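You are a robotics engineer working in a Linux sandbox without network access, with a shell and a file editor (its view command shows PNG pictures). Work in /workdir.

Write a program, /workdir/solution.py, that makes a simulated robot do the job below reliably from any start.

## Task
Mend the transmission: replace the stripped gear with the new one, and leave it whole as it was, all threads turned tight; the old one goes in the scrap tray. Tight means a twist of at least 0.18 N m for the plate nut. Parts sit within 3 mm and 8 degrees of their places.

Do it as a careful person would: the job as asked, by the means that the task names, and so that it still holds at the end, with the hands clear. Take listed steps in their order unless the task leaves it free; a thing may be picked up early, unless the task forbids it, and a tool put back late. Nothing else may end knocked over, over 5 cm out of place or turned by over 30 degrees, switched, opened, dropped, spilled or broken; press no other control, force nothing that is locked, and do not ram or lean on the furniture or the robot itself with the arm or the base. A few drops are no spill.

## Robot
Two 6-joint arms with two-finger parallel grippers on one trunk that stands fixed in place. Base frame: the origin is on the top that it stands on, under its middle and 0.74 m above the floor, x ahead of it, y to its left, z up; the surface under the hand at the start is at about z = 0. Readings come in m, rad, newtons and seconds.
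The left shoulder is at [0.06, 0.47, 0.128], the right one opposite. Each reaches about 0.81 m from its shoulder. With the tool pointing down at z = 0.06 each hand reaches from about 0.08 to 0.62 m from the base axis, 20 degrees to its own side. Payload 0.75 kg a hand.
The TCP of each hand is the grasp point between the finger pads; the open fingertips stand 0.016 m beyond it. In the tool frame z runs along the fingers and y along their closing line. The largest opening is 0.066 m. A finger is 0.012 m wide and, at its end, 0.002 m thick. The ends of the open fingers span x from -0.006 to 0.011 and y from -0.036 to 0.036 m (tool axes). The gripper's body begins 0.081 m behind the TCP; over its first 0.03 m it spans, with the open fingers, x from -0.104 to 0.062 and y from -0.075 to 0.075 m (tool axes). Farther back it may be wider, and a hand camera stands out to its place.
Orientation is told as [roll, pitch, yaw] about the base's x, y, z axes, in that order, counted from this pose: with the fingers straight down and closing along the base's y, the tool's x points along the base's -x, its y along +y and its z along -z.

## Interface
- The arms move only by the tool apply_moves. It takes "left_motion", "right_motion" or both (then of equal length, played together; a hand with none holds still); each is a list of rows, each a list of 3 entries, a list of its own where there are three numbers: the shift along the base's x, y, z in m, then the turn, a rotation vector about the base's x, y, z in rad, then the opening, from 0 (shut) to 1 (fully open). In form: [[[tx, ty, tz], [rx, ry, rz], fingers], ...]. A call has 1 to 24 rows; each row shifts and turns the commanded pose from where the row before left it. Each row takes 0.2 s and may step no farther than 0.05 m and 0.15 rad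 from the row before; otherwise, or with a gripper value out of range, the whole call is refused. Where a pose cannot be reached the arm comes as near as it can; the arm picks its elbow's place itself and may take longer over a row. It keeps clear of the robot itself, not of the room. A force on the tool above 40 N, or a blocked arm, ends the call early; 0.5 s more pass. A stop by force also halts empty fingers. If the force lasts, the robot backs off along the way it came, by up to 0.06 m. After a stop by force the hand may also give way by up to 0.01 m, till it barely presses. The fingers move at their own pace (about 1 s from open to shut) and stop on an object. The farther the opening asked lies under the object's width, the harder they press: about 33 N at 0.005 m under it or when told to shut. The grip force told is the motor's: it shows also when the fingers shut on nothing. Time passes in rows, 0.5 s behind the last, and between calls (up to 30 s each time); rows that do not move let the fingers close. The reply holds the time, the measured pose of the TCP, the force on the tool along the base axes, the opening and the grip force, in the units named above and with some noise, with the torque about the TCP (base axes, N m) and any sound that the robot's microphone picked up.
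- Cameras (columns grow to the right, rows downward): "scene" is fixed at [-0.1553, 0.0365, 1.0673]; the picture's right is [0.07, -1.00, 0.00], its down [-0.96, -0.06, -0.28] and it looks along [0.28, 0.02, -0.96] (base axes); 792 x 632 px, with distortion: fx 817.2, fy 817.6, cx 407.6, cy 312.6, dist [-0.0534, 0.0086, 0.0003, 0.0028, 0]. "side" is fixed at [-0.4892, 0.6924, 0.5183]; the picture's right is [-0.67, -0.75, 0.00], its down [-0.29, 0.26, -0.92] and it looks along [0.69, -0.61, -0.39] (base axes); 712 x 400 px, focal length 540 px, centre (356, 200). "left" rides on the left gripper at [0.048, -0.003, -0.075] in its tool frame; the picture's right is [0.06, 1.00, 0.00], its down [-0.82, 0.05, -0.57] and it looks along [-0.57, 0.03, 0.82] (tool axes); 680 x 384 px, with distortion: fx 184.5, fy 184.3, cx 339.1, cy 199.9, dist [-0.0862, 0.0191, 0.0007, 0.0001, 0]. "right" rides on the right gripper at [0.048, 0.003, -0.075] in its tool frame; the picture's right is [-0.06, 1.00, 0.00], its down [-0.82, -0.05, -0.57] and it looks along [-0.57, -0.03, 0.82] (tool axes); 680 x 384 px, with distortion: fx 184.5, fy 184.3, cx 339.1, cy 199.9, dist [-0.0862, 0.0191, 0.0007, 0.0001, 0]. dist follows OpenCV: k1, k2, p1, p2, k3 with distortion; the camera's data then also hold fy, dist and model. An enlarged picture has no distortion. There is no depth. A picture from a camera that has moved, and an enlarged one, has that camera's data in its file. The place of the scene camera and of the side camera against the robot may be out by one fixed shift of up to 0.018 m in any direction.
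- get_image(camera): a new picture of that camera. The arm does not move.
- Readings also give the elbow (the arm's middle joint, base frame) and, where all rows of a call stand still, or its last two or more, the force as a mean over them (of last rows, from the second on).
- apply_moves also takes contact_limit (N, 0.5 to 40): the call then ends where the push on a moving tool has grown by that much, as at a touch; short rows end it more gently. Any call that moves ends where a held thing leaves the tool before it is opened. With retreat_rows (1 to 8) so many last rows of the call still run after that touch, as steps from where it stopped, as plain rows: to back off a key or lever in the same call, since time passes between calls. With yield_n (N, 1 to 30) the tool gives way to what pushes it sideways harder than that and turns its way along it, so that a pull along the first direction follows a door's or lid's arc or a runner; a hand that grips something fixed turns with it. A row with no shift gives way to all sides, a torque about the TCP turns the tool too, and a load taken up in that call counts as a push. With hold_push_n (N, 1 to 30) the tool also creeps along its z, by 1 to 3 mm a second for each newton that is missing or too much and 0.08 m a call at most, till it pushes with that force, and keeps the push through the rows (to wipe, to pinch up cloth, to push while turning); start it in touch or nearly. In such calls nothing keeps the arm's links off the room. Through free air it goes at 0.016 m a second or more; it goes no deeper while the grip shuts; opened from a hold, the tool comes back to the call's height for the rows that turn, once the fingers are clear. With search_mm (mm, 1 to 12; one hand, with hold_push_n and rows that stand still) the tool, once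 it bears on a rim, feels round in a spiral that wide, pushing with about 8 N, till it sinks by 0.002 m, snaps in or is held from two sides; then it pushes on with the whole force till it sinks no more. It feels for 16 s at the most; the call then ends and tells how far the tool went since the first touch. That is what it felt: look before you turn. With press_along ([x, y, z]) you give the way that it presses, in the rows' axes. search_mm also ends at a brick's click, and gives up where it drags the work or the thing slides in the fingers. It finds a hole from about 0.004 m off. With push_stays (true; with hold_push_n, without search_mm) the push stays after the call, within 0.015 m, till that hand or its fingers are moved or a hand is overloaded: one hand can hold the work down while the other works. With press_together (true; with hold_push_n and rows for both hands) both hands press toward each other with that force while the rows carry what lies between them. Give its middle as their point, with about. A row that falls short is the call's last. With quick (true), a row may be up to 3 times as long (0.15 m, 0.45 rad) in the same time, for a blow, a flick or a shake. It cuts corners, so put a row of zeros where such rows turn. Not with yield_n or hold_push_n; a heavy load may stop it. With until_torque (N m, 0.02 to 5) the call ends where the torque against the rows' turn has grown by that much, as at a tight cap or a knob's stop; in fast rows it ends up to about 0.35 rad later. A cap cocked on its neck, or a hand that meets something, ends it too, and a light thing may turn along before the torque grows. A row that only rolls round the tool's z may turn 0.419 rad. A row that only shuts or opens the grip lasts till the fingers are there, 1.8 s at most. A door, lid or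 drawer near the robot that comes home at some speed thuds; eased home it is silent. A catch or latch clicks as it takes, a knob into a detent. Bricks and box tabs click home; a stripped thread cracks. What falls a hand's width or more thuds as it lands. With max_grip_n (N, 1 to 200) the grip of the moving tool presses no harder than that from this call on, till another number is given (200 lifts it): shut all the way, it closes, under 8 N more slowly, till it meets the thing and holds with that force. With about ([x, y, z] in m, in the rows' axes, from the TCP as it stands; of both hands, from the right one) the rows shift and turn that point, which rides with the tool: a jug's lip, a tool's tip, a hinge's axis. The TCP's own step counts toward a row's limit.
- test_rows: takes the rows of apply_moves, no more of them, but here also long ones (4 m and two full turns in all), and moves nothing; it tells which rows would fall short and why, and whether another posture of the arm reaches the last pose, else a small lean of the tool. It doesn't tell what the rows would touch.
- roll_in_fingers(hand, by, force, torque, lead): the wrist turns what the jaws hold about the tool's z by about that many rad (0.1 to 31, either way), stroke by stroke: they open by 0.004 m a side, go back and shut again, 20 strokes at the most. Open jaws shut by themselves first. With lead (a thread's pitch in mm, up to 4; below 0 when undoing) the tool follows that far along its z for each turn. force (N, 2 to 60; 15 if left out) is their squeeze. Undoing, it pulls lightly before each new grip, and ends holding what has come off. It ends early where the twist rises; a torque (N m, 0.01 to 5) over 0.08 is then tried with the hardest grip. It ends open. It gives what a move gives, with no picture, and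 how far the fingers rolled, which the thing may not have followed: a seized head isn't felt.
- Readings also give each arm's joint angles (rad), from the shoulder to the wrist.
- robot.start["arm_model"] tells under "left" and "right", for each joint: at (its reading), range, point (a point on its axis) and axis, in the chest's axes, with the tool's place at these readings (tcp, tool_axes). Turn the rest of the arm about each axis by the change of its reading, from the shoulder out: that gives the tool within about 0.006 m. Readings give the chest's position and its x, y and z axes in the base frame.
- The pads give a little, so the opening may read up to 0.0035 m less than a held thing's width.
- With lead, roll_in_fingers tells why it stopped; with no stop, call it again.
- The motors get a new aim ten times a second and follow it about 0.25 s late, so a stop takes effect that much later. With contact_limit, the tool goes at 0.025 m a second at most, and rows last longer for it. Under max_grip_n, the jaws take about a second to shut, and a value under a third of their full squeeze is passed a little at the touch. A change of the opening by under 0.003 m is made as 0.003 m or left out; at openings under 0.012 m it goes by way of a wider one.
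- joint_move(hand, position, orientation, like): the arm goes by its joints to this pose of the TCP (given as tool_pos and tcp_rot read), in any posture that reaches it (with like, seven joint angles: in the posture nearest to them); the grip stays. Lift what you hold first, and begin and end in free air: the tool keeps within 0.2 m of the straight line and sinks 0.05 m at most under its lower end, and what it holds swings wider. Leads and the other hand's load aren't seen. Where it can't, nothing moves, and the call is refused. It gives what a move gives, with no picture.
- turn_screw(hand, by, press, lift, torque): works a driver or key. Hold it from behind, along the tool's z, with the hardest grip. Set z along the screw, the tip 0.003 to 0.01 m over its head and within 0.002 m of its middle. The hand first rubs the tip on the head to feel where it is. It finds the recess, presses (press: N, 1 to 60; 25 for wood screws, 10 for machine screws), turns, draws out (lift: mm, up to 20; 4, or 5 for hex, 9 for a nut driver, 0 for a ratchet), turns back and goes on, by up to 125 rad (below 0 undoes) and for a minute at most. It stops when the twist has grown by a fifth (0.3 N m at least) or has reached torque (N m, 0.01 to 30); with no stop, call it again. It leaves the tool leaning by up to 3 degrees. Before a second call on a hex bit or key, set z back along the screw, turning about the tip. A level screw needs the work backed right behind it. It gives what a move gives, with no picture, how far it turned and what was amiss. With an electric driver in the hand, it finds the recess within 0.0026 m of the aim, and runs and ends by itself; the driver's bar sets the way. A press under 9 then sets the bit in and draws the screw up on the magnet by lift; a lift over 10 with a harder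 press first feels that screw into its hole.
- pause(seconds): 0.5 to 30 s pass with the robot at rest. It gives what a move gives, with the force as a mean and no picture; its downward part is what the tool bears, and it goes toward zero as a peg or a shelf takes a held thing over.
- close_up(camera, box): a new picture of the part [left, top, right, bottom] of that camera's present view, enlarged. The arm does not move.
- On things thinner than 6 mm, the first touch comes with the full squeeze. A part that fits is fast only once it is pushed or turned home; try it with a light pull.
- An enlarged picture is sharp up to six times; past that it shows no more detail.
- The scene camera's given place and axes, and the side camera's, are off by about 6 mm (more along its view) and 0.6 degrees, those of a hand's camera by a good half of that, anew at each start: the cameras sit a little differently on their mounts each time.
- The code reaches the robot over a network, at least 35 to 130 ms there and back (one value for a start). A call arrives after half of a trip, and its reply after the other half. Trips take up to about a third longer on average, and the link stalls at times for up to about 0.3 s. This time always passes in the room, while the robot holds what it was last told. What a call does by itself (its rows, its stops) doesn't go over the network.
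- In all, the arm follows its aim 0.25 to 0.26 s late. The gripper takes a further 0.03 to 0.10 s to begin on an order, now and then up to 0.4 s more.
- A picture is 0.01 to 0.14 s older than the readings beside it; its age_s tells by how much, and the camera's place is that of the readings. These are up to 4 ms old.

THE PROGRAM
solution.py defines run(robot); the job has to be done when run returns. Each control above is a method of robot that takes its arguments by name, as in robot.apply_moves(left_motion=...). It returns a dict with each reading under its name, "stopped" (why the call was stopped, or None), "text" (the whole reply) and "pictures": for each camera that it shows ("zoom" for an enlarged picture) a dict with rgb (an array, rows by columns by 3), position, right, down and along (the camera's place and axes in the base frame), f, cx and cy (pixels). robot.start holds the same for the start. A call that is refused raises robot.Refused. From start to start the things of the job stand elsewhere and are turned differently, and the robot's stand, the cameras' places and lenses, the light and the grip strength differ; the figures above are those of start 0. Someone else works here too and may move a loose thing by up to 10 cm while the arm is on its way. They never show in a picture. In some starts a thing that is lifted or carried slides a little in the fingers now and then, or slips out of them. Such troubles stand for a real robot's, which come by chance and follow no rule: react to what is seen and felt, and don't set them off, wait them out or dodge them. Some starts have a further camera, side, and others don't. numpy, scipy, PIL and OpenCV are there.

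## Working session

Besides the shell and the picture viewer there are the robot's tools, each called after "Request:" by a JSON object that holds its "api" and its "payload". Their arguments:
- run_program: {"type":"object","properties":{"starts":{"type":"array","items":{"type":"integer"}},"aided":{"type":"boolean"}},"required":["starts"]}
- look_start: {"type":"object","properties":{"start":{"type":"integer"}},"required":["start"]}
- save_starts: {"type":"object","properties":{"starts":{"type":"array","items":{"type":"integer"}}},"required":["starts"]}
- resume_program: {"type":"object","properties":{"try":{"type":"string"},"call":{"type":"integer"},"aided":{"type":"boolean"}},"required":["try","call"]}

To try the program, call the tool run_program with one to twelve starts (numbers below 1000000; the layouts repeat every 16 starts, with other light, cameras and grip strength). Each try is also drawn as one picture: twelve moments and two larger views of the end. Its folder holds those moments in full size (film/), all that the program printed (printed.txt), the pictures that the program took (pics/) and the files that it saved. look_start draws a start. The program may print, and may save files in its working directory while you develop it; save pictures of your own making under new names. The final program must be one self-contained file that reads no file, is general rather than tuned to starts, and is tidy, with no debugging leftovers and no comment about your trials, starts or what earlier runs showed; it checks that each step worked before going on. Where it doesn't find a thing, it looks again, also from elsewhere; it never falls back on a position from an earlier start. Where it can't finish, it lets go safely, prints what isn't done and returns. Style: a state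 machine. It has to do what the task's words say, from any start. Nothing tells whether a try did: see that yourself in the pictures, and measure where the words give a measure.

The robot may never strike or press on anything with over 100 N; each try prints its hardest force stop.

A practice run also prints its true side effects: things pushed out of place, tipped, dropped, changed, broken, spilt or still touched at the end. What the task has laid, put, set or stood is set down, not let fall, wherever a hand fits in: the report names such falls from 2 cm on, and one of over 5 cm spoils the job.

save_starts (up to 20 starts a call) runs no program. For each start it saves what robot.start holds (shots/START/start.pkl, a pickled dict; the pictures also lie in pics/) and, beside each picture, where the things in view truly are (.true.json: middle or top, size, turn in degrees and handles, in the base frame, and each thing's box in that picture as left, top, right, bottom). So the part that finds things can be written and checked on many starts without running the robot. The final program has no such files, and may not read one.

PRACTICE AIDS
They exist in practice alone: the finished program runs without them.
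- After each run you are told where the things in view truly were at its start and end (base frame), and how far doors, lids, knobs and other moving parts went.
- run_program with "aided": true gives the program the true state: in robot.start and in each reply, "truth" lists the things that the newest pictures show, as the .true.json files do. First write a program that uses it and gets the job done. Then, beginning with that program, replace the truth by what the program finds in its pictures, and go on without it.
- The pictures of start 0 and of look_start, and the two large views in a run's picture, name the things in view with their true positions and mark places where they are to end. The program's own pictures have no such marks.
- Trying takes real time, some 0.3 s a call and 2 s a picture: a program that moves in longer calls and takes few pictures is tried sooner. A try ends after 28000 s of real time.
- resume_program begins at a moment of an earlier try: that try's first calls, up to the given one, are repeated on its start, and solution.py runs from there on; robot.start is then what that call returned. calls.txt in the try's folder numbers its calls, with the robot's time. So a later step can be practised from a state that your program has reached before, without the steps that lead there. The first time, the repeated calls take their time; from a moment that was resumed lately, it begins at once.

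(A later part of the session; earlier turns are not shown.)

```bash
cd /workdir; cat src/a_vision.py src/b_arm.py
```

```text
from dataclasses import dataclass

import cv2
import numpy as np
from scipy.spatial.transform import Rotation

MM, DEG = 1e-3, np.pi / 180
EX, EY, EZ = np.eye(3)


# --------------------------------------------------------------------------- poses

def frame(p=(0, 0, 0), R=np.eye(3)):
    T = np.eye(4)
    T[:3, :3], T[:3, 3] = R, p
    return T


def rot(w):
    return Rotation.from_rotvec(w).as_matrix()


def rotvec(R):
    return Rotation.from_matrix(R[:3, :3]).as_rotvec()


def upright(p, yaw=0.0):
    return frame(p, rot(yaw * EZ))


def yaw_of(T):
    return np.arctan2(T[1, 0], T[0, 0])


def inv(T):
    return frame(-T[:3, :3].T @ T[:3, 3], T[:3, :3].T)


def apply(T, points):
    return np.asarray(points, float) @ T[:3, :3].T + T[:3, 3]


def nudge(T, x):
    """T turned by x[:3] and shifted by x[3:] in its own axes."""
    return T @ frame(x[3:], rot(x[:3]))


def between(A, B):
    """The nudge that takes A to B."""
    D = inv(A) @ B
    return np.r_[rotvec(D), D[:3, 3]]


def shifted(T, d):
    return frame(T[:3, 3] + d, T[:3, :3])


def adjoint(T):
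    """Maps a small nudge of the frame T into the axes and origin that T is given in."""
    R = T[:3, :3]
    return np.block([[R, np.zeros((3, 3))], [np.cross(T[:3, 3], R.T).T, R]])


def wrap(a, period=2 * np.pi):
    return (a + period / 2) % period - period / 2


def spread(turn, shift):
    """A pose covariance from standard deviations in degrees and millimetres."""
    return np.diag(np.r_[np.ones(3) * turn * DEG, np.ones(3) * shift * MM] ** 2)


# --------------------------------------------------------------------------- pictures

BLUE, RED, GREEN, YELLOW, LIGHT, DARK, ANY = range(7)


def channels(rgb):
    """How blue, red, green, yellow, light and dark each pixel is."""
    r, g, b = np.moveaxis(np.maximum(rgb, 0), -1, 0)
    total = r + g + b + 30
    light = np.log(total) / 3
    return np.stack([1.5 * (b - r) / total, 1.5 * (r - np.maximum(g, b)) / total,
                     3 * (g - np.maximum(r, b)) / total, 2.5 * (np.minimum(r, g) - b) / total,
                     light, -light], -1)


class View:
    """A picture with its camera. Points are given in the camera's axes."""

    def __init__(self, picture):
        self.rgb = picture["rgb"].astype(np.float32)
        self.size = np.array(self.rgb.shape[1::-1])
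        u, _, vt = np.linalg.svd(np.array([picture[k] for k in ("right", "down", "along")]).T)
        self.told = frame(picture["position"], u @ vt)
        self.pose = self.told
        self.f = np.array([picture["f"], picture.get("fy", picture["f"])])
        self.centre = np.array([picture["cx"], picture["cy"]]) - 0.5
        self.dist = picture.get("dist")
        self.covered = np.zeros(self.rgb.shape[:2], np.uint8)

    def project(self, Q):
        xy = Q[..., :2] / np.maximum(Q[..., 2:], 1e-3)
        if self.dist is not None:
            k1, k2, p1, p2, k3 = self.dist
            x, y = xy[..., 0], xy[..., 1]
            r2 = x * x + y * y
            bent = np.minimum(r2, 9.0)
            xy = xy * (1 + bent * (k1 + bent * (k2 + bent * k3)))[..., None] + np.stack(
                [2 * p1 * x * y + p2 * (r2 + 2 * x * x), p1 * (r2 + 2 * y * y) + 2 * p2 * x * y], -1)
        return xy * self.f + self.centre

    def pixel(self, points):
        return self.project(apply(inv(self.pose), points))

    def sample(self, uv, image=None, how=cv2.INTER_CUBIC):
        uv = uv.astype(np.float32)
        return cv2.remap(self.rgb if image is None else image, uv[..., 0], uv[..., 1], how,
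                         borderMode=cv2.BORDER_REPLICATE)

    def shows(self, uv, margin=3):
        inside = ((uv > margin) & (uv < self.size - 1 - margin)).all(-1)
        u, v = np.moveaxis(uv.clip(0, self.size - 1).round().astype(int), -1, 0)
        return inside & (self.covered[v, u] == 0)

    def on_level(self, centre, n, step):
        """The picture laid flat round a point, n pixels to each side, and where it shows anything."""
        s = np.arange(-n, n + 1) * step
        Q = apply(inv(self.pose), centre + np.stack(np.broadcast_arrays(s, s[:, None], 0), -1))
        uv = self.project(Q)
        fine = self.f[0] * step / np.linalg.norm(Q[n, n])
        smooth = cv2.GaussianBlur(self.rgb, (0, 0), max(0.5 * fine, 0.3))
        return self.sample(uv, smooth, cv2.INTER_LINEAR), self.shows(uv) & (Q[..., 2] > 0.02)

    def box_round(self, points, grow=0):
        """The part of the picture that holds these points; None if they lie outside."""
        uv = self.pixel(points)
        low, high = np.maximum(uv.min(0) - grow, 0), np.minimum(uv.max(0) + grow, self.size)
        return [int(x) for x in (*low, *high)] if (high - low).min() > 12 else None

    def cover(self, Q, grow=3):
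        """Marks the hull of these points as hidden."""
        hull = cv2.convexHull(self.project(Q[Q[:, 2] > 0.005]).clip(-2e4, 2e4).astype(np.int32))
        cv2.fillConvexPoly(self.covered, hull, 1)
        cv2.polylines(self.covered, [hull], True, 1, 2 * grow + 1)


# --------------------------------------------------------------------------- edge models
# An edge model has a row for each point on an edge: the point, the edge's direction, a
# direction toward the edge's inner side, and the channel that is higher on that side.

def line(a, b, inward, channel, n):
    a, b = np.array(a, float), np.array(b, float)
    t = (np.arange(n)[:, None] + 0.5) / n
    return np.c_[a + t * (b - a), np.tile(np.r_[(b - a) / np.linalg.norm(b - a), inward, channel], (n, 1))]


def circle(centre, r, channel, n=32, side=1, arc=(0, 2 * np.pi)):
    a = arc[0] + (np.arange(n) + 0.5) / n * (arc[1] - arc[0])
    out = np.c_[np.cos(a), np.sin(a), 0 * a]
    return np.c_[centre + r * out, np.cross(EZ, out), -side * out, np.full(n, channel)]


def polygon(corners, channel, n, side=1):
    """The outline of a level polygon whose corners run anticlockwise."""
    sides = np.roll(corners, -1, 0) - corners
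    t = 0.12 + 0.76 * (np.arange(n)[:, None] + 0.5) / n
    points = (corners[:, None] + t * sides[:, None]).reshape(-1, 3)
    along = np.repeat(sides / np.linalg.norm(sides, axis=1, keepdims=True), n, 0)
    return np.c_[points, along, side * np.cross(EZ, along), np.full(len(points), channel)]


def ring(centre, r, n, phase=0.0):
    a = phase + np.arange(n) * 2 * np.pi / n
    return centre + np.c_[r * np.cos(a), r * np.sin(a), 0 * a]


def moved(T, edges):
    R = T[:3, :3].T
    return np.c_[apply(T, edges[:, :3]), edges[:, 3:6] @ R, edges[:, 6:9] @ R, edges[:, 9]]


def unhidden(edges, eye, posts=(), boxes=()):
    """The edges not hidden by upright cylinders (x, y, r, foot, top) or boxes (low, high)."""
    P = edges[:, :3]
    d = eye - P + 1e-9
    hidden = np.zeros(len(P), bool)
    for x, y, r, foot, top in posts:
        t0, t1 = ((foot - P[:, 2]) / d[:, 2]).clip(0.002), (top - P[:, 2]) / d[:, 2]
        q = P[:, :2] - [x, y]
        t = (-(q * d[:, :2]).sum(1) / (d[:, :2] ** 2).sum(1)).clip(t0, np.maximum(t0, t1))
        hidden |= (t1 > t0) & (np.linalg.norm(q + t[:, None] * d[:, :2], axis=1) < r)
    for low, high in boxes:
        a, b = (low - P) / d, (high - P) / d
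        hidden |= np.maximum(np.minimum(a, b).max(1), 0.003) < np.maximum(a, b).min(1)
    return edges[~hidden]


def in_picture(view, pose, edges):
    """Pixels of the edge points, with their directions and outward normals in the picture."""
    Q = moved(pose, edges)
    uv = view.project(Q[:, :3])
    along = view.project(Q[:, :3] + 1e-4 * Q[:, 3:6]) - uv
    along /= np.linalg.norm(along, axis=1, keepdims=True) + 1e-12
    normal = np.c_[-along[:, 1], along[:, 0]]
    inward = view.project(Q[:, :3] + 1e-4 * Q[:, 6:9]) - uv
    return uv, along, -normal * np.sign((normal * inward).sum(1) + 1e-12)[:, None]


def find_edges(view, uv, along, normal, channel, reach):
    """For each point, how far along its normal the picture shows that kind of edge (or NaN)."""
    s = np.arange(-np.ceil(reach) - 2, np.ceil(reach) + 2.01, 0.5)
    across = uv[:, None] + s[None, :, None] * normal[:, None]
    profile = sum(view.sample(across + k * along[:, None]) for k in (-1, 0, 1)) / 3
    slope = np.linalg.norm(profile[:, 2:] - profile[:, :-2], axis=2)[:, 2:-2]
    level = channels(profile)
    step = level[:, :-6] - level[:, 6:]
    step = np.concatenate([step, np.abs(step).max(-1, keepdims=True)], -1)
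    step = np.take_along_axis(step, channel[:, None, None], 2)[..., 0]
    s = s[3:-3]
    peak = np.zeros(slope.shape, bool)
    peak[:, 1:-1] = (slope[:, 1:-1] >= slope[:, :-2]) & (slope[:, 1:-1] > slope[:, 2:])
    score = np.where(peak & (step > 0.02), np.sqrt(step.clip(0, 0.25) * slope), 0)
    score = score * np.exp(-0.5 * (s / reach) ** 2)
    i, k = np.arange(len(uv)), score.argmax(1).clip(1, len(s) - 2)
    a, b, c = slope[i, k - 1], slope[i, k], slope[i, k + 1]
    return np.where(score[i, k] > 0, s[k] + 0.25 * (a - c) / np.minimum(a - 2 * b + c, -1e-6), np.nan)


class Fit:
    """A model's pose in a camera's axes, refined on the picture's edges from a first guess.

    model(eye) gives the edges that show from the point eye. The prior is a pose and its
    covariance. Afterwards share tells what part of the edges was found where it should be,
    and info how well the picture alone fixes the pose.
    """

    def __init__(self, view, model, prior, cov, guess=None, reaches=(6, 4, 3, 2, 2), noise=1.0):
        self.view, self.pose = view, prior if guess is None else guess
        self.share, self.count, self.info = 0.0, 0, np.zeros((6, 6))
        stiffness = np.linalg.inv(cov)
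        for reach in reaches:
            edges = model(inv(self.pose)[:3, 3])
            uv, along, normal = in_picture(view, self.pose, edges)
            seen = view.shows(uv)
            self.edges = edges = edges[seen]
            if len(edges) < 8:
                self.share, self.count = 0.0, 0
                break
            offset = find_edges(view, uv[seen], along[seen], normal[seen], edges[:, 9].astype(int), reach)
            ok = ~np.isnan(offset)
            P, n = edges[ok, :3], normal[seen][ok]
            target = uv[seen][ok] + offset[ok, None] * n
            for _ in range(3):
                Q = apply(self.pose, P)
                miss = ((view.project(Q) - target) * n).sum(1)
                g = np.c_[n * view.f, -(n * view.f * Q[:, :2]).sum(1) / Q[:, 2]] / Q[:, 2:] @ self.pose[:3, :3]
                J = np.c_[np.cross(P, g), g]
                weight = (1 + (miss / (0.35 * reach)) ** 2) ** -2 / noise ** 2
                self.info = J.T @ (weight[:, None] * J)
                pull = J.T @ (weight * miss) + stiffness @ between(prior, self.pose)
                self.pose = nudge(self.pose, -np.linalg.solve(self.info + stiffness, pull))
            self.good = np.zeros(len(edges), bool)
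            self.good[ok] = np.abs(miss) < 0.35 * reaches[-1]
            self.count = int(self.good.sum())
            self.share = self.count / len(edges)
        off = between(prior, self.pose)
        self.strain = off @ stiffness @ off
        self.cov = np.linalg.inv(self.info + stiffness)
        self.merit = self.count - 0.5 * len(self.edges) - self.strain


def rough_pose(view, model, prior, cov, rng):
    """A pose drawn from a wide prior and narrowed down until the model's contrasts show."""
    maps = channels(cv2.GaussianBlur(view.rgb, (0, 0), 1.0))
    mean, shape = np.zeros(6), cov
    for _ in range(12):
        pose = nudge(prior, mean)
        edges = model(inv(pose)[:3, 3])
        edges = edges[edges[:, 9] != ANY]
        if len(edges) < 8:
            break
        edges = edges[::max(1, len(edges) // 160)]
        normal, channel = in_picture(view, pose, edges)[2], edges[:, 9].astype(int)
        x = rng.multivariate_normal(mean, shape, 400, method="cholesky")
        points = np.einsum("kij,nj->kni", rot(x[:, :3]), edges[:, :3]) + x[:, None, 3:]
        uv = view.project(apply(prior, points))
        gap = np.clip(0.6 * np.median(((uv - uv.mean(0)) * normal).sum(-1).std(0)), 1.5, 12)
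        inner, outer = (maps[p[..., 1], p[..., 0], channel] for p in (
            (uv + k * gap * normal).clip(0, view.size - 1).round().astype(int) for k in (-1, 1)))
        score = ((inner - outer).clip(-0.05, 0.25) * view.shows(uv)).sum(1)
        best = x[np.argsort(-score)[:30]]
        mean, shape = best.mean(0), 0.75 * np.cov(best.T) + 0.25 * shape
    return nudge(prior, mean)


def search_fit(view, model, prior, cov, enough, tries=6, **options):
    """The best of several fits: from the prior itself, then from rough searches round it."""
    rng = np.random.default_rng(0)
    best = Fit(view, model, prior, cov, **options)
    for _ in range(tries):
        if best.share >= enough:
            break
        fit = Fit(view, model, prior, cov, rough_pose(view, model, prior, cov, rng), **options)
        if fit.merit > best.merit:
            best = fit
    return best


def sweep(view, edges, centre, half, step, turns, count):
    """The likeliest poses of a flat edge model within half of a centre on its level, best first."""
    level = edges[:, 2].mean() * EZ
    pad, n = int(np.hypot(*edges[:, :2].T).max() / step) + 2, int(half / step)
    rgb, shown = view.on_level(centre + level, n + pad, step)
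    down, across = np.gradient(channels(cv2.GaussianBlur(rgb, (0, 0), 1.0)), axis=(0, 1))
    slope = (across + 1j * down).astype(np.complex64) * shown[..., None]
    slope /= np.abs(slope) + 0.012
    fields = [*np.moveaxis(slope, -1, 0).copy(), 0.75 * slope[..., LIGHT] ** 2 + 0.25 * slope[..., BLUE] ** 2]
    scores = np.zeros((len(turns), 2 * n + 1, 2 * n + 1), np.float32)
    for score, turn in zip(scores, turns):
        for row in moved(upright([0, 0, 0], turn), edges):
            (u, v), channel = (row[:2] / step).round().astype(int) + pad, int(row[9])
            facing = complex(row[6], -row[7]) ** (2 if channel == ANY else 1)
            score += (fields[channel][v:v + 2 * n + 1, u:u + 2 * n + 1] * facing).real
    best, poses = scores.max(0), []
    for _ in range(count):
        v, u = np.unravel_index(best.argmax(), best.shape)
        poses.append(upright(centre + step * np.array([u - n, v - n, 0]), turns[scores[:, v, u].argmax()]))
        cv2.circle(best, (int(u), int(v)), max(pad // 3, 2), -1e9, -1)
    return poses


def polish(view, model, pose, half, turn):
    """The pose within half and turn of this one, on its level, at which a model's top face matches best."""
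    edges = model(apply(inv(pose), view.pose[:3, 3]))
    if len(edges) < 8:
        return pose
    top = edges[edges[:, 2] > edges[:, 2].max() - 0.002]
    step = min(1.5 * DEG, 0.0008 / np.hypot(*top[:, :2].T).max())
    turns = yaw_of(pose) + step * np.arange(-int(turn / step), int(turn / step) + 1)
    return sweep(view, top, pose[:3, 3], half, 0.0004, turns, 1)[0]


# --------------------------------------------------------------------------- arms

TOOL_DOWN = np.diag([-1.0, 1, -1])
JOINTS = [0, 1, 3, 4, 5, 6]
FULL_OPENING = 0.066
SLACK = np.array([0.12, 0.7, 0.5, 0.18, 0.22, 0.16]) * DEG  # lead that overcomes each joint's friction
STIFFNESS = np.array([480.0, 480, 480, 80, 80, 80])         # N m per rad of lead
TOUCH = 9.0                                                 # more force than friction alone shows


class Trouble(Exception):
    """A step did not go as it should."""


def tool(p, yaw):
    return frame(p, rot(yaw * EZ) @ TOOL_DOWN)


def heading(T):
    return yaw_of(T[:3, :3] @ TOOL_DOWN)


class Arm:
    """One arm, steered joint by joint so that its friction can be led.

    Its poses are true ones: the readings corrected by joint offsets and a shift of the
    base, which a Kalman filter learns from the hand camera's pictures.
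    """

    def __init__(self, robot, side):
        self.robot, self.side, self.reply = robot, side, robot.start
        model, chest = robot.start["arm_model"][side], np.array(robot.start["chest position"])
        self.zero, self.limits, self.points, axes = (
            np.array(model[key])[JOINTS] for key in ("at", "range", "point", "axis"))
        self.points = self.points + chest
        self.axes = axes / np.linalg.norm(axes, axis=1, keepdims=True)
        self.home = frame(model["tcp"] + chest, Rotation.from_matrix(np.transpose(model["tool_axes"])).as_matrix())
        self.offsets, self.base = np.zeros(6), np.eye(4)
        self.cov = np.diag(np.r_[np.array([1.2, 1, 1, 3, 3, 3, 2]) * DEG, 10 * MM, 10 * MM, 1.5 * MM] ** 2)
        self.sag, self.slack = np.array([0, -0.7, -0.5, 0, 0, 0]) * DEG, SLACK.copy()
        self.opening, self.q = FULL_OPENING, self.zero
        self.take_reply(robot.start)
        self.command = self.reading()

    def __getitem__(self, name):
        return self.reply[f"{self.side}_{name}"]

    def reading(self):
        return frame(self["tool_pos"], Rotation.from_euler("xyz", self["tcp_rot"]).as_matrix() @ TOOL_DOWN)

    def take_reply(self, reply):
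        self.reply, before = reply, self.q
        q = np.array(self["joint angles"])[JOINTS]
        T, J = self.chain(q)
        J = J[3:]
        self.q = q + J.T @ np.linalg.solve(J @ J.T + 0.09 * np.eye(3), between(T, self.reading())[3:])
        self.cov[:6, :6] += np.diag((0.012 * np.abs(self.q - before).clip(0, 0.5) + 0.01 * DEG) ** 2)

    # ----- kinematics

    def chain(self, q):
        """The tool's pose at these joint angles, and the Jacobian in the tool's axes."""
        G, axes, points = np.eye(4), [], []
        for axis, point, R in zip(self.axes, self.points, rot(self.axes * (q - self.zero)[:, None])):
            axes.append(G[:3, :3] @ axis)
            points.append(apply(G, point))
            G = G @ frame(point - R @ point, R)
        T = G @ self.home
        return T, np.c_[axes @ T[:3, :3], np.cross(axes, T[:3, 3] - points) @ T[:3, :3]].T

    def pose_at(self, q):
        return self.base @ self.chain(q + self.offsets)[0]

    @property
    def pose(self):
        return self.pose_at(self.q)

    def solve(self, T, q=None):
        """The joint angles for a true pose, nearest to q or else with the elbow up; None if out of reach."""
        goal, fresh = inv(self.base) @ T, q is None
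        if fresh:
            ahead, aim = self.home[:2, 3] - self.points[0, :2], goal[:2, 3] - self.points[0, :2]
            swing = wrap(np.arctan2(*aim[::-1]) - np.arctan2(*ahead[::-1])) * self.axes[0, 2]
            q = np.array([self.zero[0] + swing, 0.3, 1.6, 0, 1.25, 0]) - self.offsets
            q[5] += wrap(heading(goal) - heading(self.chain(q + self.offsets)[0])) * np.sign(self.axes[5, 2])
        for _ in range(25):
            now, J = self.chain(q + self.offsets)
            miss = between(now, goal)
            if np.abs(miss).max() < 1e-6:
                if fresh:
                    q[5] = wrap(q[5])
                room = np.minimum(q - self.limits[:, 0], self.limits[:, 1] - q)
                return q if room.min() > 0.04 and room[2] > 0.12 else None
            step = np.linalg.solve(J.T @ J + 1e-7 * np.eye(6), J.T @ miss)
            q = q + step * min(1, 0.3 / np.abs(step).max())
        return None

    def reaches(self, T):
        """Whether the arm gets to this pose with its elbow bent and its wrist not wound up."""
        q = self.solve(T)
        return q is not None and q[2] > 40 * DEG and abs(q[5]) < 160 * DEG

    # ----- calibration

    def sensitivity(self):
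        """How the tool's true pose changes with the filter's state."""
        T, J = self.chain(self.q + self.offsets)
        return np.c_[J, adjoint(inv(T))[:, 2:]]

    def learn(self, H, spread_before, change, spread_after):
        """Takes in a measurement that moved a quantity H @ state and narrowed its spread."""
        gain = self.cov @ H.T @ np.linalg.inv(spread_before)
        x = gain @ change
        self.offsets, self.base = self.offsets + x[:6], nudge(self.base, np.r_[0, 0, x[6:]])
        self.cov = self.cov - gain @ (spread_before - spread_after) @ gain.T

    # ----- motion

    def play(self, joint_rows, openings=None, **options):
        """Sends these joint aims as rows; tells whether they all ran."""
        rows = []
        for q, self.opening in zip(joint_rows, openings or [self.opening] * len(joint_rows)):
            T = self.chain(q)[0]
            rows.append([(T[:3, 3] - self.command[:3, 3]).tolist(),
                         rotvec(T[:3, :3] @ self.command[:3, :3].T).tolist(), float(self.opening / FULL_OPENING)])
            self.command = T
        if any(np.linalg.norm(shift) > 0.049 or np.linalg.norm(turn) > 0.147 for shift, turn, _ in rows):
            options["quick"] = True
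        while rows:
            self.take_reply(self.robot.apply_moves(**{f"{self.side}_motion": rows[:24]}, **options))
            rows = rows[24:]
            if self.reply["stopped"] or "out of reach" in self.reply["text"]:
                self.command = self.reading()
                return False
        return True

    def resync(self):
        """Makes sure of the commanded pose after a call that ended early. For free air only."""
        T = self.chain(self.q + self.sag)[0]
        angles = Rotation.from_matrix(T[:3, :3] @ TOOL_DOWN).as_euler("xyz")
        self.take_reply(self.robot.joint_move(hand=self.side, position=T[:3, 3].tolist(),
                                              orientation=angles.tolist(), like=list(self["joint angles"])))
        self.command = T

    def path(self, goal, pace):
        """Joint angles along the straight way to a pose, at most pace metres apart."""
        end = self.solve(goal)
        if end is None:
            raise Trouble(f"the {self.side} arm cannot reach {goal[:3, 3].round(3)}")
        start, roll = self.pose, np.r_[np.zeros(5), end[5] - self.q[5]]
        x = between(start, self.pose_at(end - roll))
        n = int(max(np.linalg.norm(x[3:]) / pace, np.linalg.norm(x[:3]) / 0.1, abs(roll[5]) / 0.3)) + 1
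        q, way = self.q, [self.q]
        for t in np.arange(1, n + 1) / n:
            q = self.solve(nudge(start, t * x), q)
            if q is None:
                q = self.q + t * (end - roll - self.q)
            way.append(q + t * roll)
        return np.array(way)

    def lead(self, push):
        """The joints' lead with which the tool presses down by so many newtons."""
        T, J = self.chain(self.q + self.offsets)
        return J[3:].T @ T[2, :3] * -push / STIFFNESS

    @property
    def pushed(self):
        """The upward force on the tool."""
        return self["contact_force"][2]

    def move(self, goal, pace=0.035, free=True, push=0.0):
        """Goes straight to a pose. In free air the joints' lead is learnt; push adds a downward force."""
        way = self.path(goal, pace)
        J = self.chain(way[-1] + self.offsets)[1]
        lever = np.maximum(np.linalg.norm(J[3:], axis=0), 0.05)
        travel = np.ptp(way, axis=0) * lever
        far = travel.max() > 0.03
        moving = travel > np.array([0.9, 0.9, 0.9, 0, 0, 0.3]) * MM
        if not far:
            # Stiff joints with little to do stay as they are; the wrist makes up for them.
            weighted = J / np.array([DEG, DEG, DEG, 0.3 * MM, 0.3 * MM, MM])[:, None]
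            change = np.where(moving, 0, way[0] - way[-1])
            change[moving] = -np.linalg.lstsq(weighted[:, moving], weighted @ change, rcond=None)[0]
            way = way + np.linspace(0, 1, len(way))[:, None] * change
            moving &= np.abs(way[-1] - way[0]) * lever > 0.15 * MM
        direction = np.sign(np.diff(way, axis=0)) * moving
        ramp = np.linspace(0, 1, len(way))[1:, None]
        if not self.play(way[1:] + self.sag + self.slack * direction + ramp * self.lead(push)):
            raise Trouble(f"the {self.side} arm was stopped: {self.reply['stopped'] or 'out of reach'}")
        if free and abs(self.pushed) < TOUCH:
            short = ((way[-1] - self.q) * moving).clip(-0.02, 0.02)
            self.sag = self.sag + (0.8 if far else 0.5) * short
            if not far:
                self.slack = (self.slack + 0.25 * short * direction[-1]).clip(0.5 * SLACK, 1.8 * SLACK)

    def miss(self, goal):
        """How far the tool is from a pose: sideways, in height and in angle."""
        T = self.pose
        d = T[:3, 3] - goal[:3, 3]
        return np.hypot(*d[:2]), abs(d[2]), np.linalg.norm(between(goal, T)[:3])

    def settle(self, goal, sideways=0.7 * MM, height=1.5 * MM, angle=0.8 * DEG, tries=6):
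        """Corrects the pose until it is this near the goal or the tool touches something."""
        for _ in range(tries):
            if np.all(np.less(self.miss(goal), (sideways, height, angle))) or self.pushed > TOUCH:
                break
            self.move(goal)

    def twist(self, angle, push=0.0, step=0.4, **options):
        """Turns the tool about its own axis, anticlockwise from above; tells whether it got all the way."""
        rest = self.q + self.sag + self.lead(push)
        turns = np.linspace(0, angle, int(abs(angle) / step) + 2)[1:] * np.sign(self.axes[5, 2])
        return self.play([rest + turn * np.eye(6)[5] for turn in turns], **options)

    def jiggle(self, push=12.0):
        """Presses down while the wrist circles and rocks, so that a part finds its way past a chamfer."""
        rest = self.q + self.sag + self.lead(push)
        self.play([rest + min(t / 3, 1) * DEG * np.array([0, 0, 0, 1.2 * np.cos(t), 1.2 * np.sin(t), 3 * np.sin(2 * t)])
                   for t in np.arange(1, 15) * 0.9] + [rest])

    def set_fingers(self, opening, **options):
        """Lets the joints rest, then opens or shuts the fingers."""
        rest = self.q + self.sag
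        self.play([rest] * 4, [self.opening] * 2 + [np.clip(opening, 0, FULL_OPENING)] * 2, **options)
```

```bash
cd /workdir; cat src/c_models.py src/d_hand.py
```

```text
# --------------------------------------------------------------------------- the transmission
# Its frame has the origin on the table under its middle and y along its length. A part's frame
# has the origin in the middle of its foot and x toward a corner of its bore.

MID_SHAFT, OUT_SHAFT, MOTOR, STUD = 0.0137, -0.0244, 0.048, 0.0859
MID_TOP, OUT_HEX, OUT_TOP, STUD_TOP, PLATE_TOP = 0.1198, 0.1355, 0.1455, 0.1279, 0.1165
MODULE = 0.00127


def cog(z, teeth, tip, root, channel, phase=0.0, widths=(0.00066, 0.00138), side=1):
    tooth = np.array([[root, -widths[1], z], [tip, -widths[0], z], [tip, widths[0], z], [root, widths[1], z]])
    turns = rot((phase + np.arange(teeth)[:, None] * 2 * np.pi / teeth) * EZ)
    return polygon(np.einsum("kij,nj->kni", turns, tooth).reshape(-1, 3), channel, 1, side)


def spur(z, teeth, channel, phase=0.0):
    tip = MODULE * (teeth + 2) / 2
    return cog(z, teeth, tip, tip - 0.00275, channel, phase)


def bore(z, channel):
    return polygon(ring(z * EZ, 0.00756, 6), channel, 5)


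def holes(z, pitch, channel):
    return np.vstack([circle(c, 0.004, channel, 10) for c in ring(z * EZ, pitch, 6, 30 * DEG)])


def oblong(x0, x1, y0, y1, z):
    return np.array([[x0, y0, z], [x1, y0, z], [x1, y1, z], [x0, y1, z]])


def drum(r, foot, top, rim, channel):
    """A chamfered cylinder: its outline, and the near half of the rim of its top face."""
    def edges(eye):
        toward, half = np.arctan2(eye[1], eye[0]), np.arccos(min(1, r / np.hypot(*eye[:2])))
        return np.vstack([circle(top * EZ, r, channel, 28, arc=(toward + half, toward + 2 * np.pi - half)),
                          circle(foot * EZ, r, channel, 24, arc=(toward - 0.9 * half, toward + 0.9 * half)),
                          circle(rim[1] * EZ, rim[0], LIGHT, 16, arc=(toward - half, toward + half))])
    return edges


def fixed(*edges):
    edges = np.vstack(edges)
    return lambda eye: edges


KNOB, KNOB_FOOT = (cog(z, 12, 0.013, 0.0114, channel, 0, (0.00094, 0.0023))
                   for z, channel in ((0.0201, ANY), (0.0063, DARK)))
NUT_HOLE = circle(0.0201 * EZ, 0.00326, DARK, 20)
BEARINGS = np.vstack([circle([0, y, 0.0095], r, channel, 28, side) for y in (MID_SHAFT, OUT_SHAFT)
                      for r, channel, side in ((0.0141, BLUE, -1), (0.0119, RED, 1))])
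PLATE = np.vstack([BEARINGS] + [edges for s in (-1, 1) for edges in (
    line([s * 0.0218, -0.098, 0.009], [s * 0.0218, 0.098, 0.009], -s * EX, ANY, 50),
    line([-0.02, s * 0.0999, 0.009], [0.02, s * 0.0999, 0.009], -s * EY, ANY, 20),
    circle([0, s * STUD, 0.009], 0.0033, BLUE, 16, -1))])


def nut_edges(eye):
    near = KNOB_FOOT[:, :2] @ eye[:2] > 0.009 * np.hypot(*eye[:2])
    return np.vstack([KNOB, NUT_HOLE, KNOB_FOOT[near]])


def pulley_edges(eye):
    return np.vstack([drum(0.0213, 0.0002, 0.0173, (0.021, 0.0175), RED)(eye), bore(0.0176, DARK)])


def spacer_edges(eye):
    return np.vstack([drum(0.0105, 0.0005, 0.0097, (0.0105, 0.0098), YELLOW)(eye),
                      circle(0.0102 * EZ, 0.00815, ANY, 24)])


@dataclass(eq=False)
class Thing:
    name: str
    edges: callable       # its edge model as seen from a point
    face: np.ndarray      # a flat edge model to search for it
    radius: float         # its outline is a rectangle of these half sides, grown by this radius
    height: float
    period: float         # the least turn after which it looks the same; 0 if it is round
    half: tuple = (0, 0)
    pose: np.ndarray = None

    def hull(self, grow=0.0):
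        """Points round the thing."""
        rim = ring(0 * EZ, self.radius + grow, 16, 0.1)
        rim[:, :2] += np.sign(rim[:, :2]) * self.half
        if any(self.half):
            rim = np.vstack([rim * [1, k, 1] for k in (1, 0.75, 0.5, 0.25)])
        return np.vstack([rim - grow * EZ, rim + (self.height + grow) * EZ])

    def prism(self, pose):
        return [*pose[:2, 3], yaw_of(pose), *self.half, self.radius, pose[2, 3] + self.height]

    def turns(self, yaw):
        """All the turns at which to look for it, as near to this one as may be."""
        return yaw + np.arange(-self.period / 2, self.period / 2 + 1e-6, 6 * DEG)


@dataclass(eq=False)
class Part(Thing):
    width: float = 0.0    # what the fingers read on it
    tips: float = 0.002   # how high over its foot the fingertips take it
    y: float = 0.0        # where its foot sits in the transmission
    foot: float = 0.0
    clear: float = 0.0    # the top of what it slides over
    entry: float = 0.0    # where the fit gets close
    keyed: bool = False   # it goes on only at certain turns
    side: str = ""        # the arm that handles it, and that hand's heading at the transmission
    heading: float = 0.0
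    swing: tuple = ()     # for a nut, the headings between which the hand can turn it
    place: str = "rig"    # rig, hand, table, tray or lost
    home: bool = True     # on the rig, it is seated and fastened
    spot: tuple = None    # its pose and the hand's heading where it is put aside


def gear(name, teeth, pitch, colour, **more):
    radius = MODULE * (teeth + 2) / 2
    edges = fixed(spur(0.0127, teeth, ANY), holes(0.0127, pitch, ANY), bore(0.0127, ANY))
    face = np.vstack([holes(0.0127, pitch, DARK), bore(0.0127, DARK), circle(0.0127 * EZ, radius - MODULE, colour)])
    return Part(name, edges, face, radius, 0.0127, 60 * DEG, keyed=True, **more)


def nut(y, swing, side, heading):
    return Part(f"{side} nut", nut_edges, np.vstack([KNOB, NUT_HOLE, NUT_HOLE]), 0.013, 0.0201, 30 * DEG,
                width=0.0233, tips=0.008, y=y, foot=PLATE_TOP, clear=STUD_TOP, entry=STUD_TOP,
                side=side, heading=heading, swing=tuple(np.radians(swing)))


def make_parts():
    left, right = dict(side="left", heading=-90 * DEG), dict(side="right", heading=90 * DEG)
    middle, out = dict(y=MID_SHAFT, clear=MID_TOP, entry=MID_TOP), dict(y=OUT_SHAFT, clear=OUT_TOP, entry=OUT_HEX)
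    return {part.name: part for part in (
        nut(STUD, (-200, 60), **left), nut(-STUD, (-75, 135), **right),
        Part("keeper", drum(0.011, 0.0005, 0.0145, (0.0102, 0.0152), GREEN), circle(0.015 * EZ, 0.011, GREEN),
             0.011, 0.0152, 0, width=0.0211, tips=0.003, foot=0.1358, **dict(out, entry=OUT_TOP), **right),
        Part("pulley", pulley_edges, np.vstack([circle(0.0176 * EZ, 0.0212, RED), bore(0.0176, DARK)]),
             0.0213, 0.0176, 60 * DEG, width=0.0406, foot=0.117, keyed=True, **out, **right),
        Part("plate", fixed(PLATE), BEARINGS, 0.002, 0.009, 180 * DEG, (0.02, 0.098),
             width=0.0435, foot=0.1075, keyed=True, **dict(out, y=0), **right),
        Part("spacer", spacer_edges, np.vstack([circle(0.01 * EZ, 0.0105, YELLOW), circle(0.01 * EZ, 0.008, DARK)]),
             0.0105, 0.0102, 0, width=0.0198, foot=0.0965, **out, **right),
        gear("output gear", 36, 0.0142, ANY, width=0.0435, foot=0.0838, **out, **right),
        Part("pinion", fixed(spur(0.0235, 24, LIGHT, 7.5 * DEG), bore(0.0235, ANY)),
             np.vstack([circle(0.0235 * EZ, 0.0152, YELLOW), bore(0.0235, DARK)]),
             0.0165, 0.0235, 60 * DEG, width=0.0285, tips=0.009, foot=0.0828, keyed=True, **middle, **left),
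        gear("old gear", 42, 0.0165, RED, width=0.0518, foot=0.0701, **middle, side="right", heading=-60 * DEG),
        gear("new gear", 42, 0.0165, LIGHT, width=0.0518, foot=0.0701, **middle, **left, place="lost"))}


def make_tray():
    rim = polygon(oblong(-0.0553, 0.0553, -0.0651, 0.0651, 0.024), RED, 22)
    return Thing("scrap tray", fixed(rim), rim, 0.005, 0.025, 180 * DEG, (0.05, 0.06))


FRAME = np.vstack(
    [polygon(oblong(-0.034, -0.0259, -0.0601, 0, 0.0665), BLUE, 10, -1),
     polygon(ring([0, MID_SHAFT, MID_TOP], 0.0054, 6, 90 * DEG), ANY, 4),
     circle([0, OUT_SHAFT, OUT_TOP], 0.003, ANY, 16), circle([0, MOTOR, 0.0825], 0.0026, LIGHT, 12)]
    + [circle([0, y, 0.0675], 0.01527, BLUE, 28, -1) for y in (MID_SHAFT, OUT_SHAFT)]
    + [edges for s in (-1, 1) for edges in (
        circle([0, s * STUD, STUD_TOP], 0.00202, ANY, 16),
        polygon(ring([0, s * STUD, 0.1068], 0.00706, 6), BLUE, 3, -1),
        line([s * 0.0369, -0.098, 0.0638], [s * 0.0369, 0.098, 0.0638], -s * EX, BLUE, 50),
        line([-0.033, s * 0.1048, 0.0638], [0.033, s * 0.1048, 0.0638], -s * EY, BLUE, 20))])
POSTS = [(0, MID_SHAFT, 0.0073, 0.067, 0.117), (0, OUT_SHAFT, 0.0073, 0.067, 0.133),
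         (0, OUT_SHAFT, 0.004, 0.13, 0.1435), (0, OUT_SHAFT, 0.01, 0.067, 0.0838), (0, MOTOR, 0.009, 0.07, 0.082)]
POSTS += [(0, s * STUD, r, foot, top) for s in (-1, 1) for r, foot, top in ((0.007, 0.066, 0.1065), (0.003, 0.1, 0.1265))]


def unhidden_on_rig(edges, eye, parts):
    """The edges, in the transmission's frame, that neither its own posts nor these parts on it hide."""
    posts = [(0, p.y, p.radius + 0.0005, p.foot, p.foot + p.height) for p in parts if p.name != "plate"]
    boxes = [(np.array([-0.0225, -0.1005, p.foot]), np.array([0.0225, 0.1005, PLATE_TOP]))
             for p in parts if p.name == "plate"]
    return unhidden(edges, eye, POSTS + posts, boxes)


def rig_model(parts):
    """The edge model of the transmission with these parts on it."""
    def edges(eye):
        shown = [unhidden_on_rig(FRAME, eye, parts)]
        for part in parts:
            if part.name in ("plate", "keeper"):
                seat = upright([0, part.y, part.foot])
                others = [other for other in parts if other is not part]
                shown.append(unhidden_on_rig(moved(seat, part.edges(eye - seat[:3, 3])), eye, others))
        return np.vstack(shown)
    return edges


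def make_rig(parts):
    """The whole transmission, which is found by the blue plate with its red bearing."""
    face = np.vstack([polygon(oblong(-0.022, 0.022, -0.1, 0.1, PLATE_TOP), BLUE, 14),
                      moved(upright([0, 0, 0.1075]), BEARINGS[:len(BEARINGS) // 2])])
    return Thing("transmission", rig_model(parts), face, 0.002, 0.067, 360 * DEG, (0.035, 0.103))


# --------------------------------------------------------------------------- hands

TIP = 0.016                        # the fingertips stand this far beyond the grasp point
FINGER_CORNER = np.array([0.0084, 0, TIP])
FINGER_BACK, FINGER_FRONT = np.array([0.192, 0.466, -1]), np.array([-0.354, 0.099, -1])


def finger_corners(opening, sign):
    near = FINGER_CORNER + sign * opening / 2 * EY
    return near, near - 0.01 * EX, near + sign * 0.0017 * EY, np.array([1, sign, 1])


def finger_edges(opening):
    edges = []
    for sign in (-1, 1):
        near, far, outer, mirror = finger_corners(opening - 0.0002, sign)
        back, front = FINGER_BACK * mirror, FINGER_FRONT * mirror
        edges += [line(near - 0.001 * EX, far + 0.001 * EX, sign * EY, DARK, 16),
                  line(outer + 0.001 * back, outer + 0.018 * back, -EX, DARK, 20),
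                  line(far + 0.001 * front, far + 0.018 * front, sign * EY, DARK, 20)]
    return np.vstack(edges)


def finger_hull(opening, sign):
    near, far, outer, mirror = finger_corners(opening, sign)
    return np.array([near, far, outer, outer + 0.08 * FINGER_BACK * mirror,
                     far + 0.08 * FINGER_FRONT * [1, 0, 1], far + 0.08 * np.array([-0.354, 0.466 * sign, -1])])


def finger_points(opening):
    return np.vstack([hull[[0, 1, 2, 2]] + t * (hull[[4, 4, 3, 5]] - hull[[1, 1, 2, 2]])
                      for hull in (finger_hull(opening, -1), finger_hull(opening, 1)) for t in np.linspace(0, 1, 9)])


def gripper_points(opening):
    """Points on the fingers, the camera and the underside of the gripper's body."""
    body = [[x, y, -0.079] for x in np.linspace(-0.104, 0.062, 13) for y in np.linspace(-0.075, 0.075, 11)]
    return np.vstack([finger_points(opening), body, oblong(0.035, 0.065, -0.02, 0.02, -0.06)])


class Hand(Arm):
    """An arm with its gripper, its camera and the part that it holds."""

    def __init__(self, robot, side):
        super().__init__(robot, side)
        self.lens = View(robot.start["pictures"][side])
        self.mount = inv(self.reading()) @ self.lens.told
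        self.part = self.grasp = None
        self.outward = 1 if side == "left" else -1
        self.facing = -self.outward * 90 * DEG

    @property
    def camera(self):
        return self.pose @ self.mount

    @property
    def load(self):
        """The pose of the held part."""
        return self.pose @ self.grasp

    def aim(self, pose, facing, keyed=False):
        """The tool's pose that has the held part at this pose, turned so that the hand faces about this way."""
        yaw = yaw_of(self.load) + facing - heading(self.pose)
        if keyed:
            yaw += wrap(yaw_of(pose) - yaw, self.part.period)
        return upright(pose[:3, 3], yaw) @ inv(self.grasp)

    def grips(self, part):
        return abs(self["width"] - part.width) < 0.0035 and self["finger_force"] > 3

    def picture(self, points, grow=10):
        """An enlarged picture of these points, in which the fingers count as hidden."""
        self.lens.pose = self.camera
        box = self.lens.box_round(points, grow)
        if box is None or box[1] > 0.6 * self.lens.size[1]:
            raise Trouble(f"the {self.side} camera does not face what it should look at")
        box[3] = min(box[3], int(0.66 * self.lens.size[1]))
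        view = View(self.robot.close_up(camera=self.side, box=box)["pictures"]["zoom"])
        view.pose = self.camera
        for sign in (-1, 1):
            view.cover(apply(inv(self.mount), finger_hull(self["width"], sign)), 5)
        return view

    def mask_load(self, view):
        if self.part:
            view.cover(apply(inv(self.mount) @ self.grasp, self.part.hull(0.0015)))
        return view

    def calibrate_camera(self):
        """Finds the camera's place on the gripper from the outline of the fingers."""
        edges = finger_edges(self["width"])
        view = self.picture(apply(self.pose, edges[:, :3]), 14)
        view.covered[:] = 0
        lever = adjoint(self.mount)
        fit = search_fit(view, fixed(edges), inv(self.mount), lever @ spread(0.25, 3.5) @ lever.T, 0.8)
        if fit.share > 0.6:
            self.mount = inv(fit.pose)
        return fit.share > 0.6

    def expect(self, pose, doubt=0.0):
        """A thing's pose in the camera, its covariance, and how it depends on the arm's filter."""
        H = -adjoint(inv(pose) @ self.pose) @ self.sensitivity()
        lever = adjoint(inv(pose) @ self.camera)
        return inv(self.camera) @ pose, H @ self.cov @ H.T + lever @ spread(0.08, 0.15) @ lever.T + doubt, H

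    def sight_fixed(self, view, model, pose, doubt=0.0, tries=8, **options):
        """Corrects the arm's pose by a model that stands at this pose; gives the model's pose, or None."""
        prior, cov, H = self.expect(pose, doubt)
        fit = search_fit(view, model, prior, cov, 0.72, tries, **options)
        if fit.share < 0.55 or fit.count < 30:
            return None
        self.learn(H, cov, between(prior, fit.pose), fit.cov)
        view.pose = self.camera
        return self.camera @ fit.pose

    def sight_lying(self, thing, pose, half):
        """The pose of a thing that stands upright within half of this pose, or None."""
        reach = thing.hull(half).clip([-1, -1, 0], [1, 1, thing.height])
        view = self.mask_load(self.picture(apply(pose, reach)))
        for guess in sweep(view, thing.face, pose[:3, 3], half, 0.0007, thing.turns(yaw_of(pose)), 3):
            guess = polish(view, thing.edges, guess, 0.003, 8 * DEG * bool(thing.period))
            found = self.sight_fixed(view, thing.edges, guess, spread([0.3, 0.3, 3], [2, 2, 0.4]), 0)
            if found is not None:
                return upright([*found[:2, 3], pose[2, 3]], yaw_of(found))
        return None

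    def sight_held(self, view=None):
        """Measures how the held part sits in the fingers; it may have slid."""
        part, load = self.part, self.load
        view = view or self.picture(apply(load, part.hull(0.008)))
        prior = inv(self.mount) @ self.grasp
        axes = adjoint(frame(R=self.grasp[:3, :3].T))
        fits = []
        for drop, doubt in ((0, 1), (0.003, 3), (0.006, 3), (-0.003, 3), (0.009, 3)):
            cov = axes @ spread([0.7, 0.7 * doubt, 10], [1.2 * doubt, 0.5, 1.2 * doubt]) @ axes.T
            turn = min(part.period / 2, 30 * DEG if part.radius > 0.01 else 4 * DEG)
            guess = polish(view, part.edges, shifted(load, -drop * EZ), 0.005, turn)
            fits += [Fit(view, part.edges, prior, cov, inv(self.camera) @ guess)]
            if doubt > 1:
                fits += [Fit(view, part.edges, prior, cov, inv(self.camera) @ guess, reaches=(12, 9, 6, 4, 3, 2, 2))]
            fit = max(fits, key=lambda fit: fit.merit)
            if fit.share > 0.8:
                break
        if fit.share > 0.55 and fit.count > 20:
            self.grasp = self.mount @ fit.pose
            return True
        return False
```

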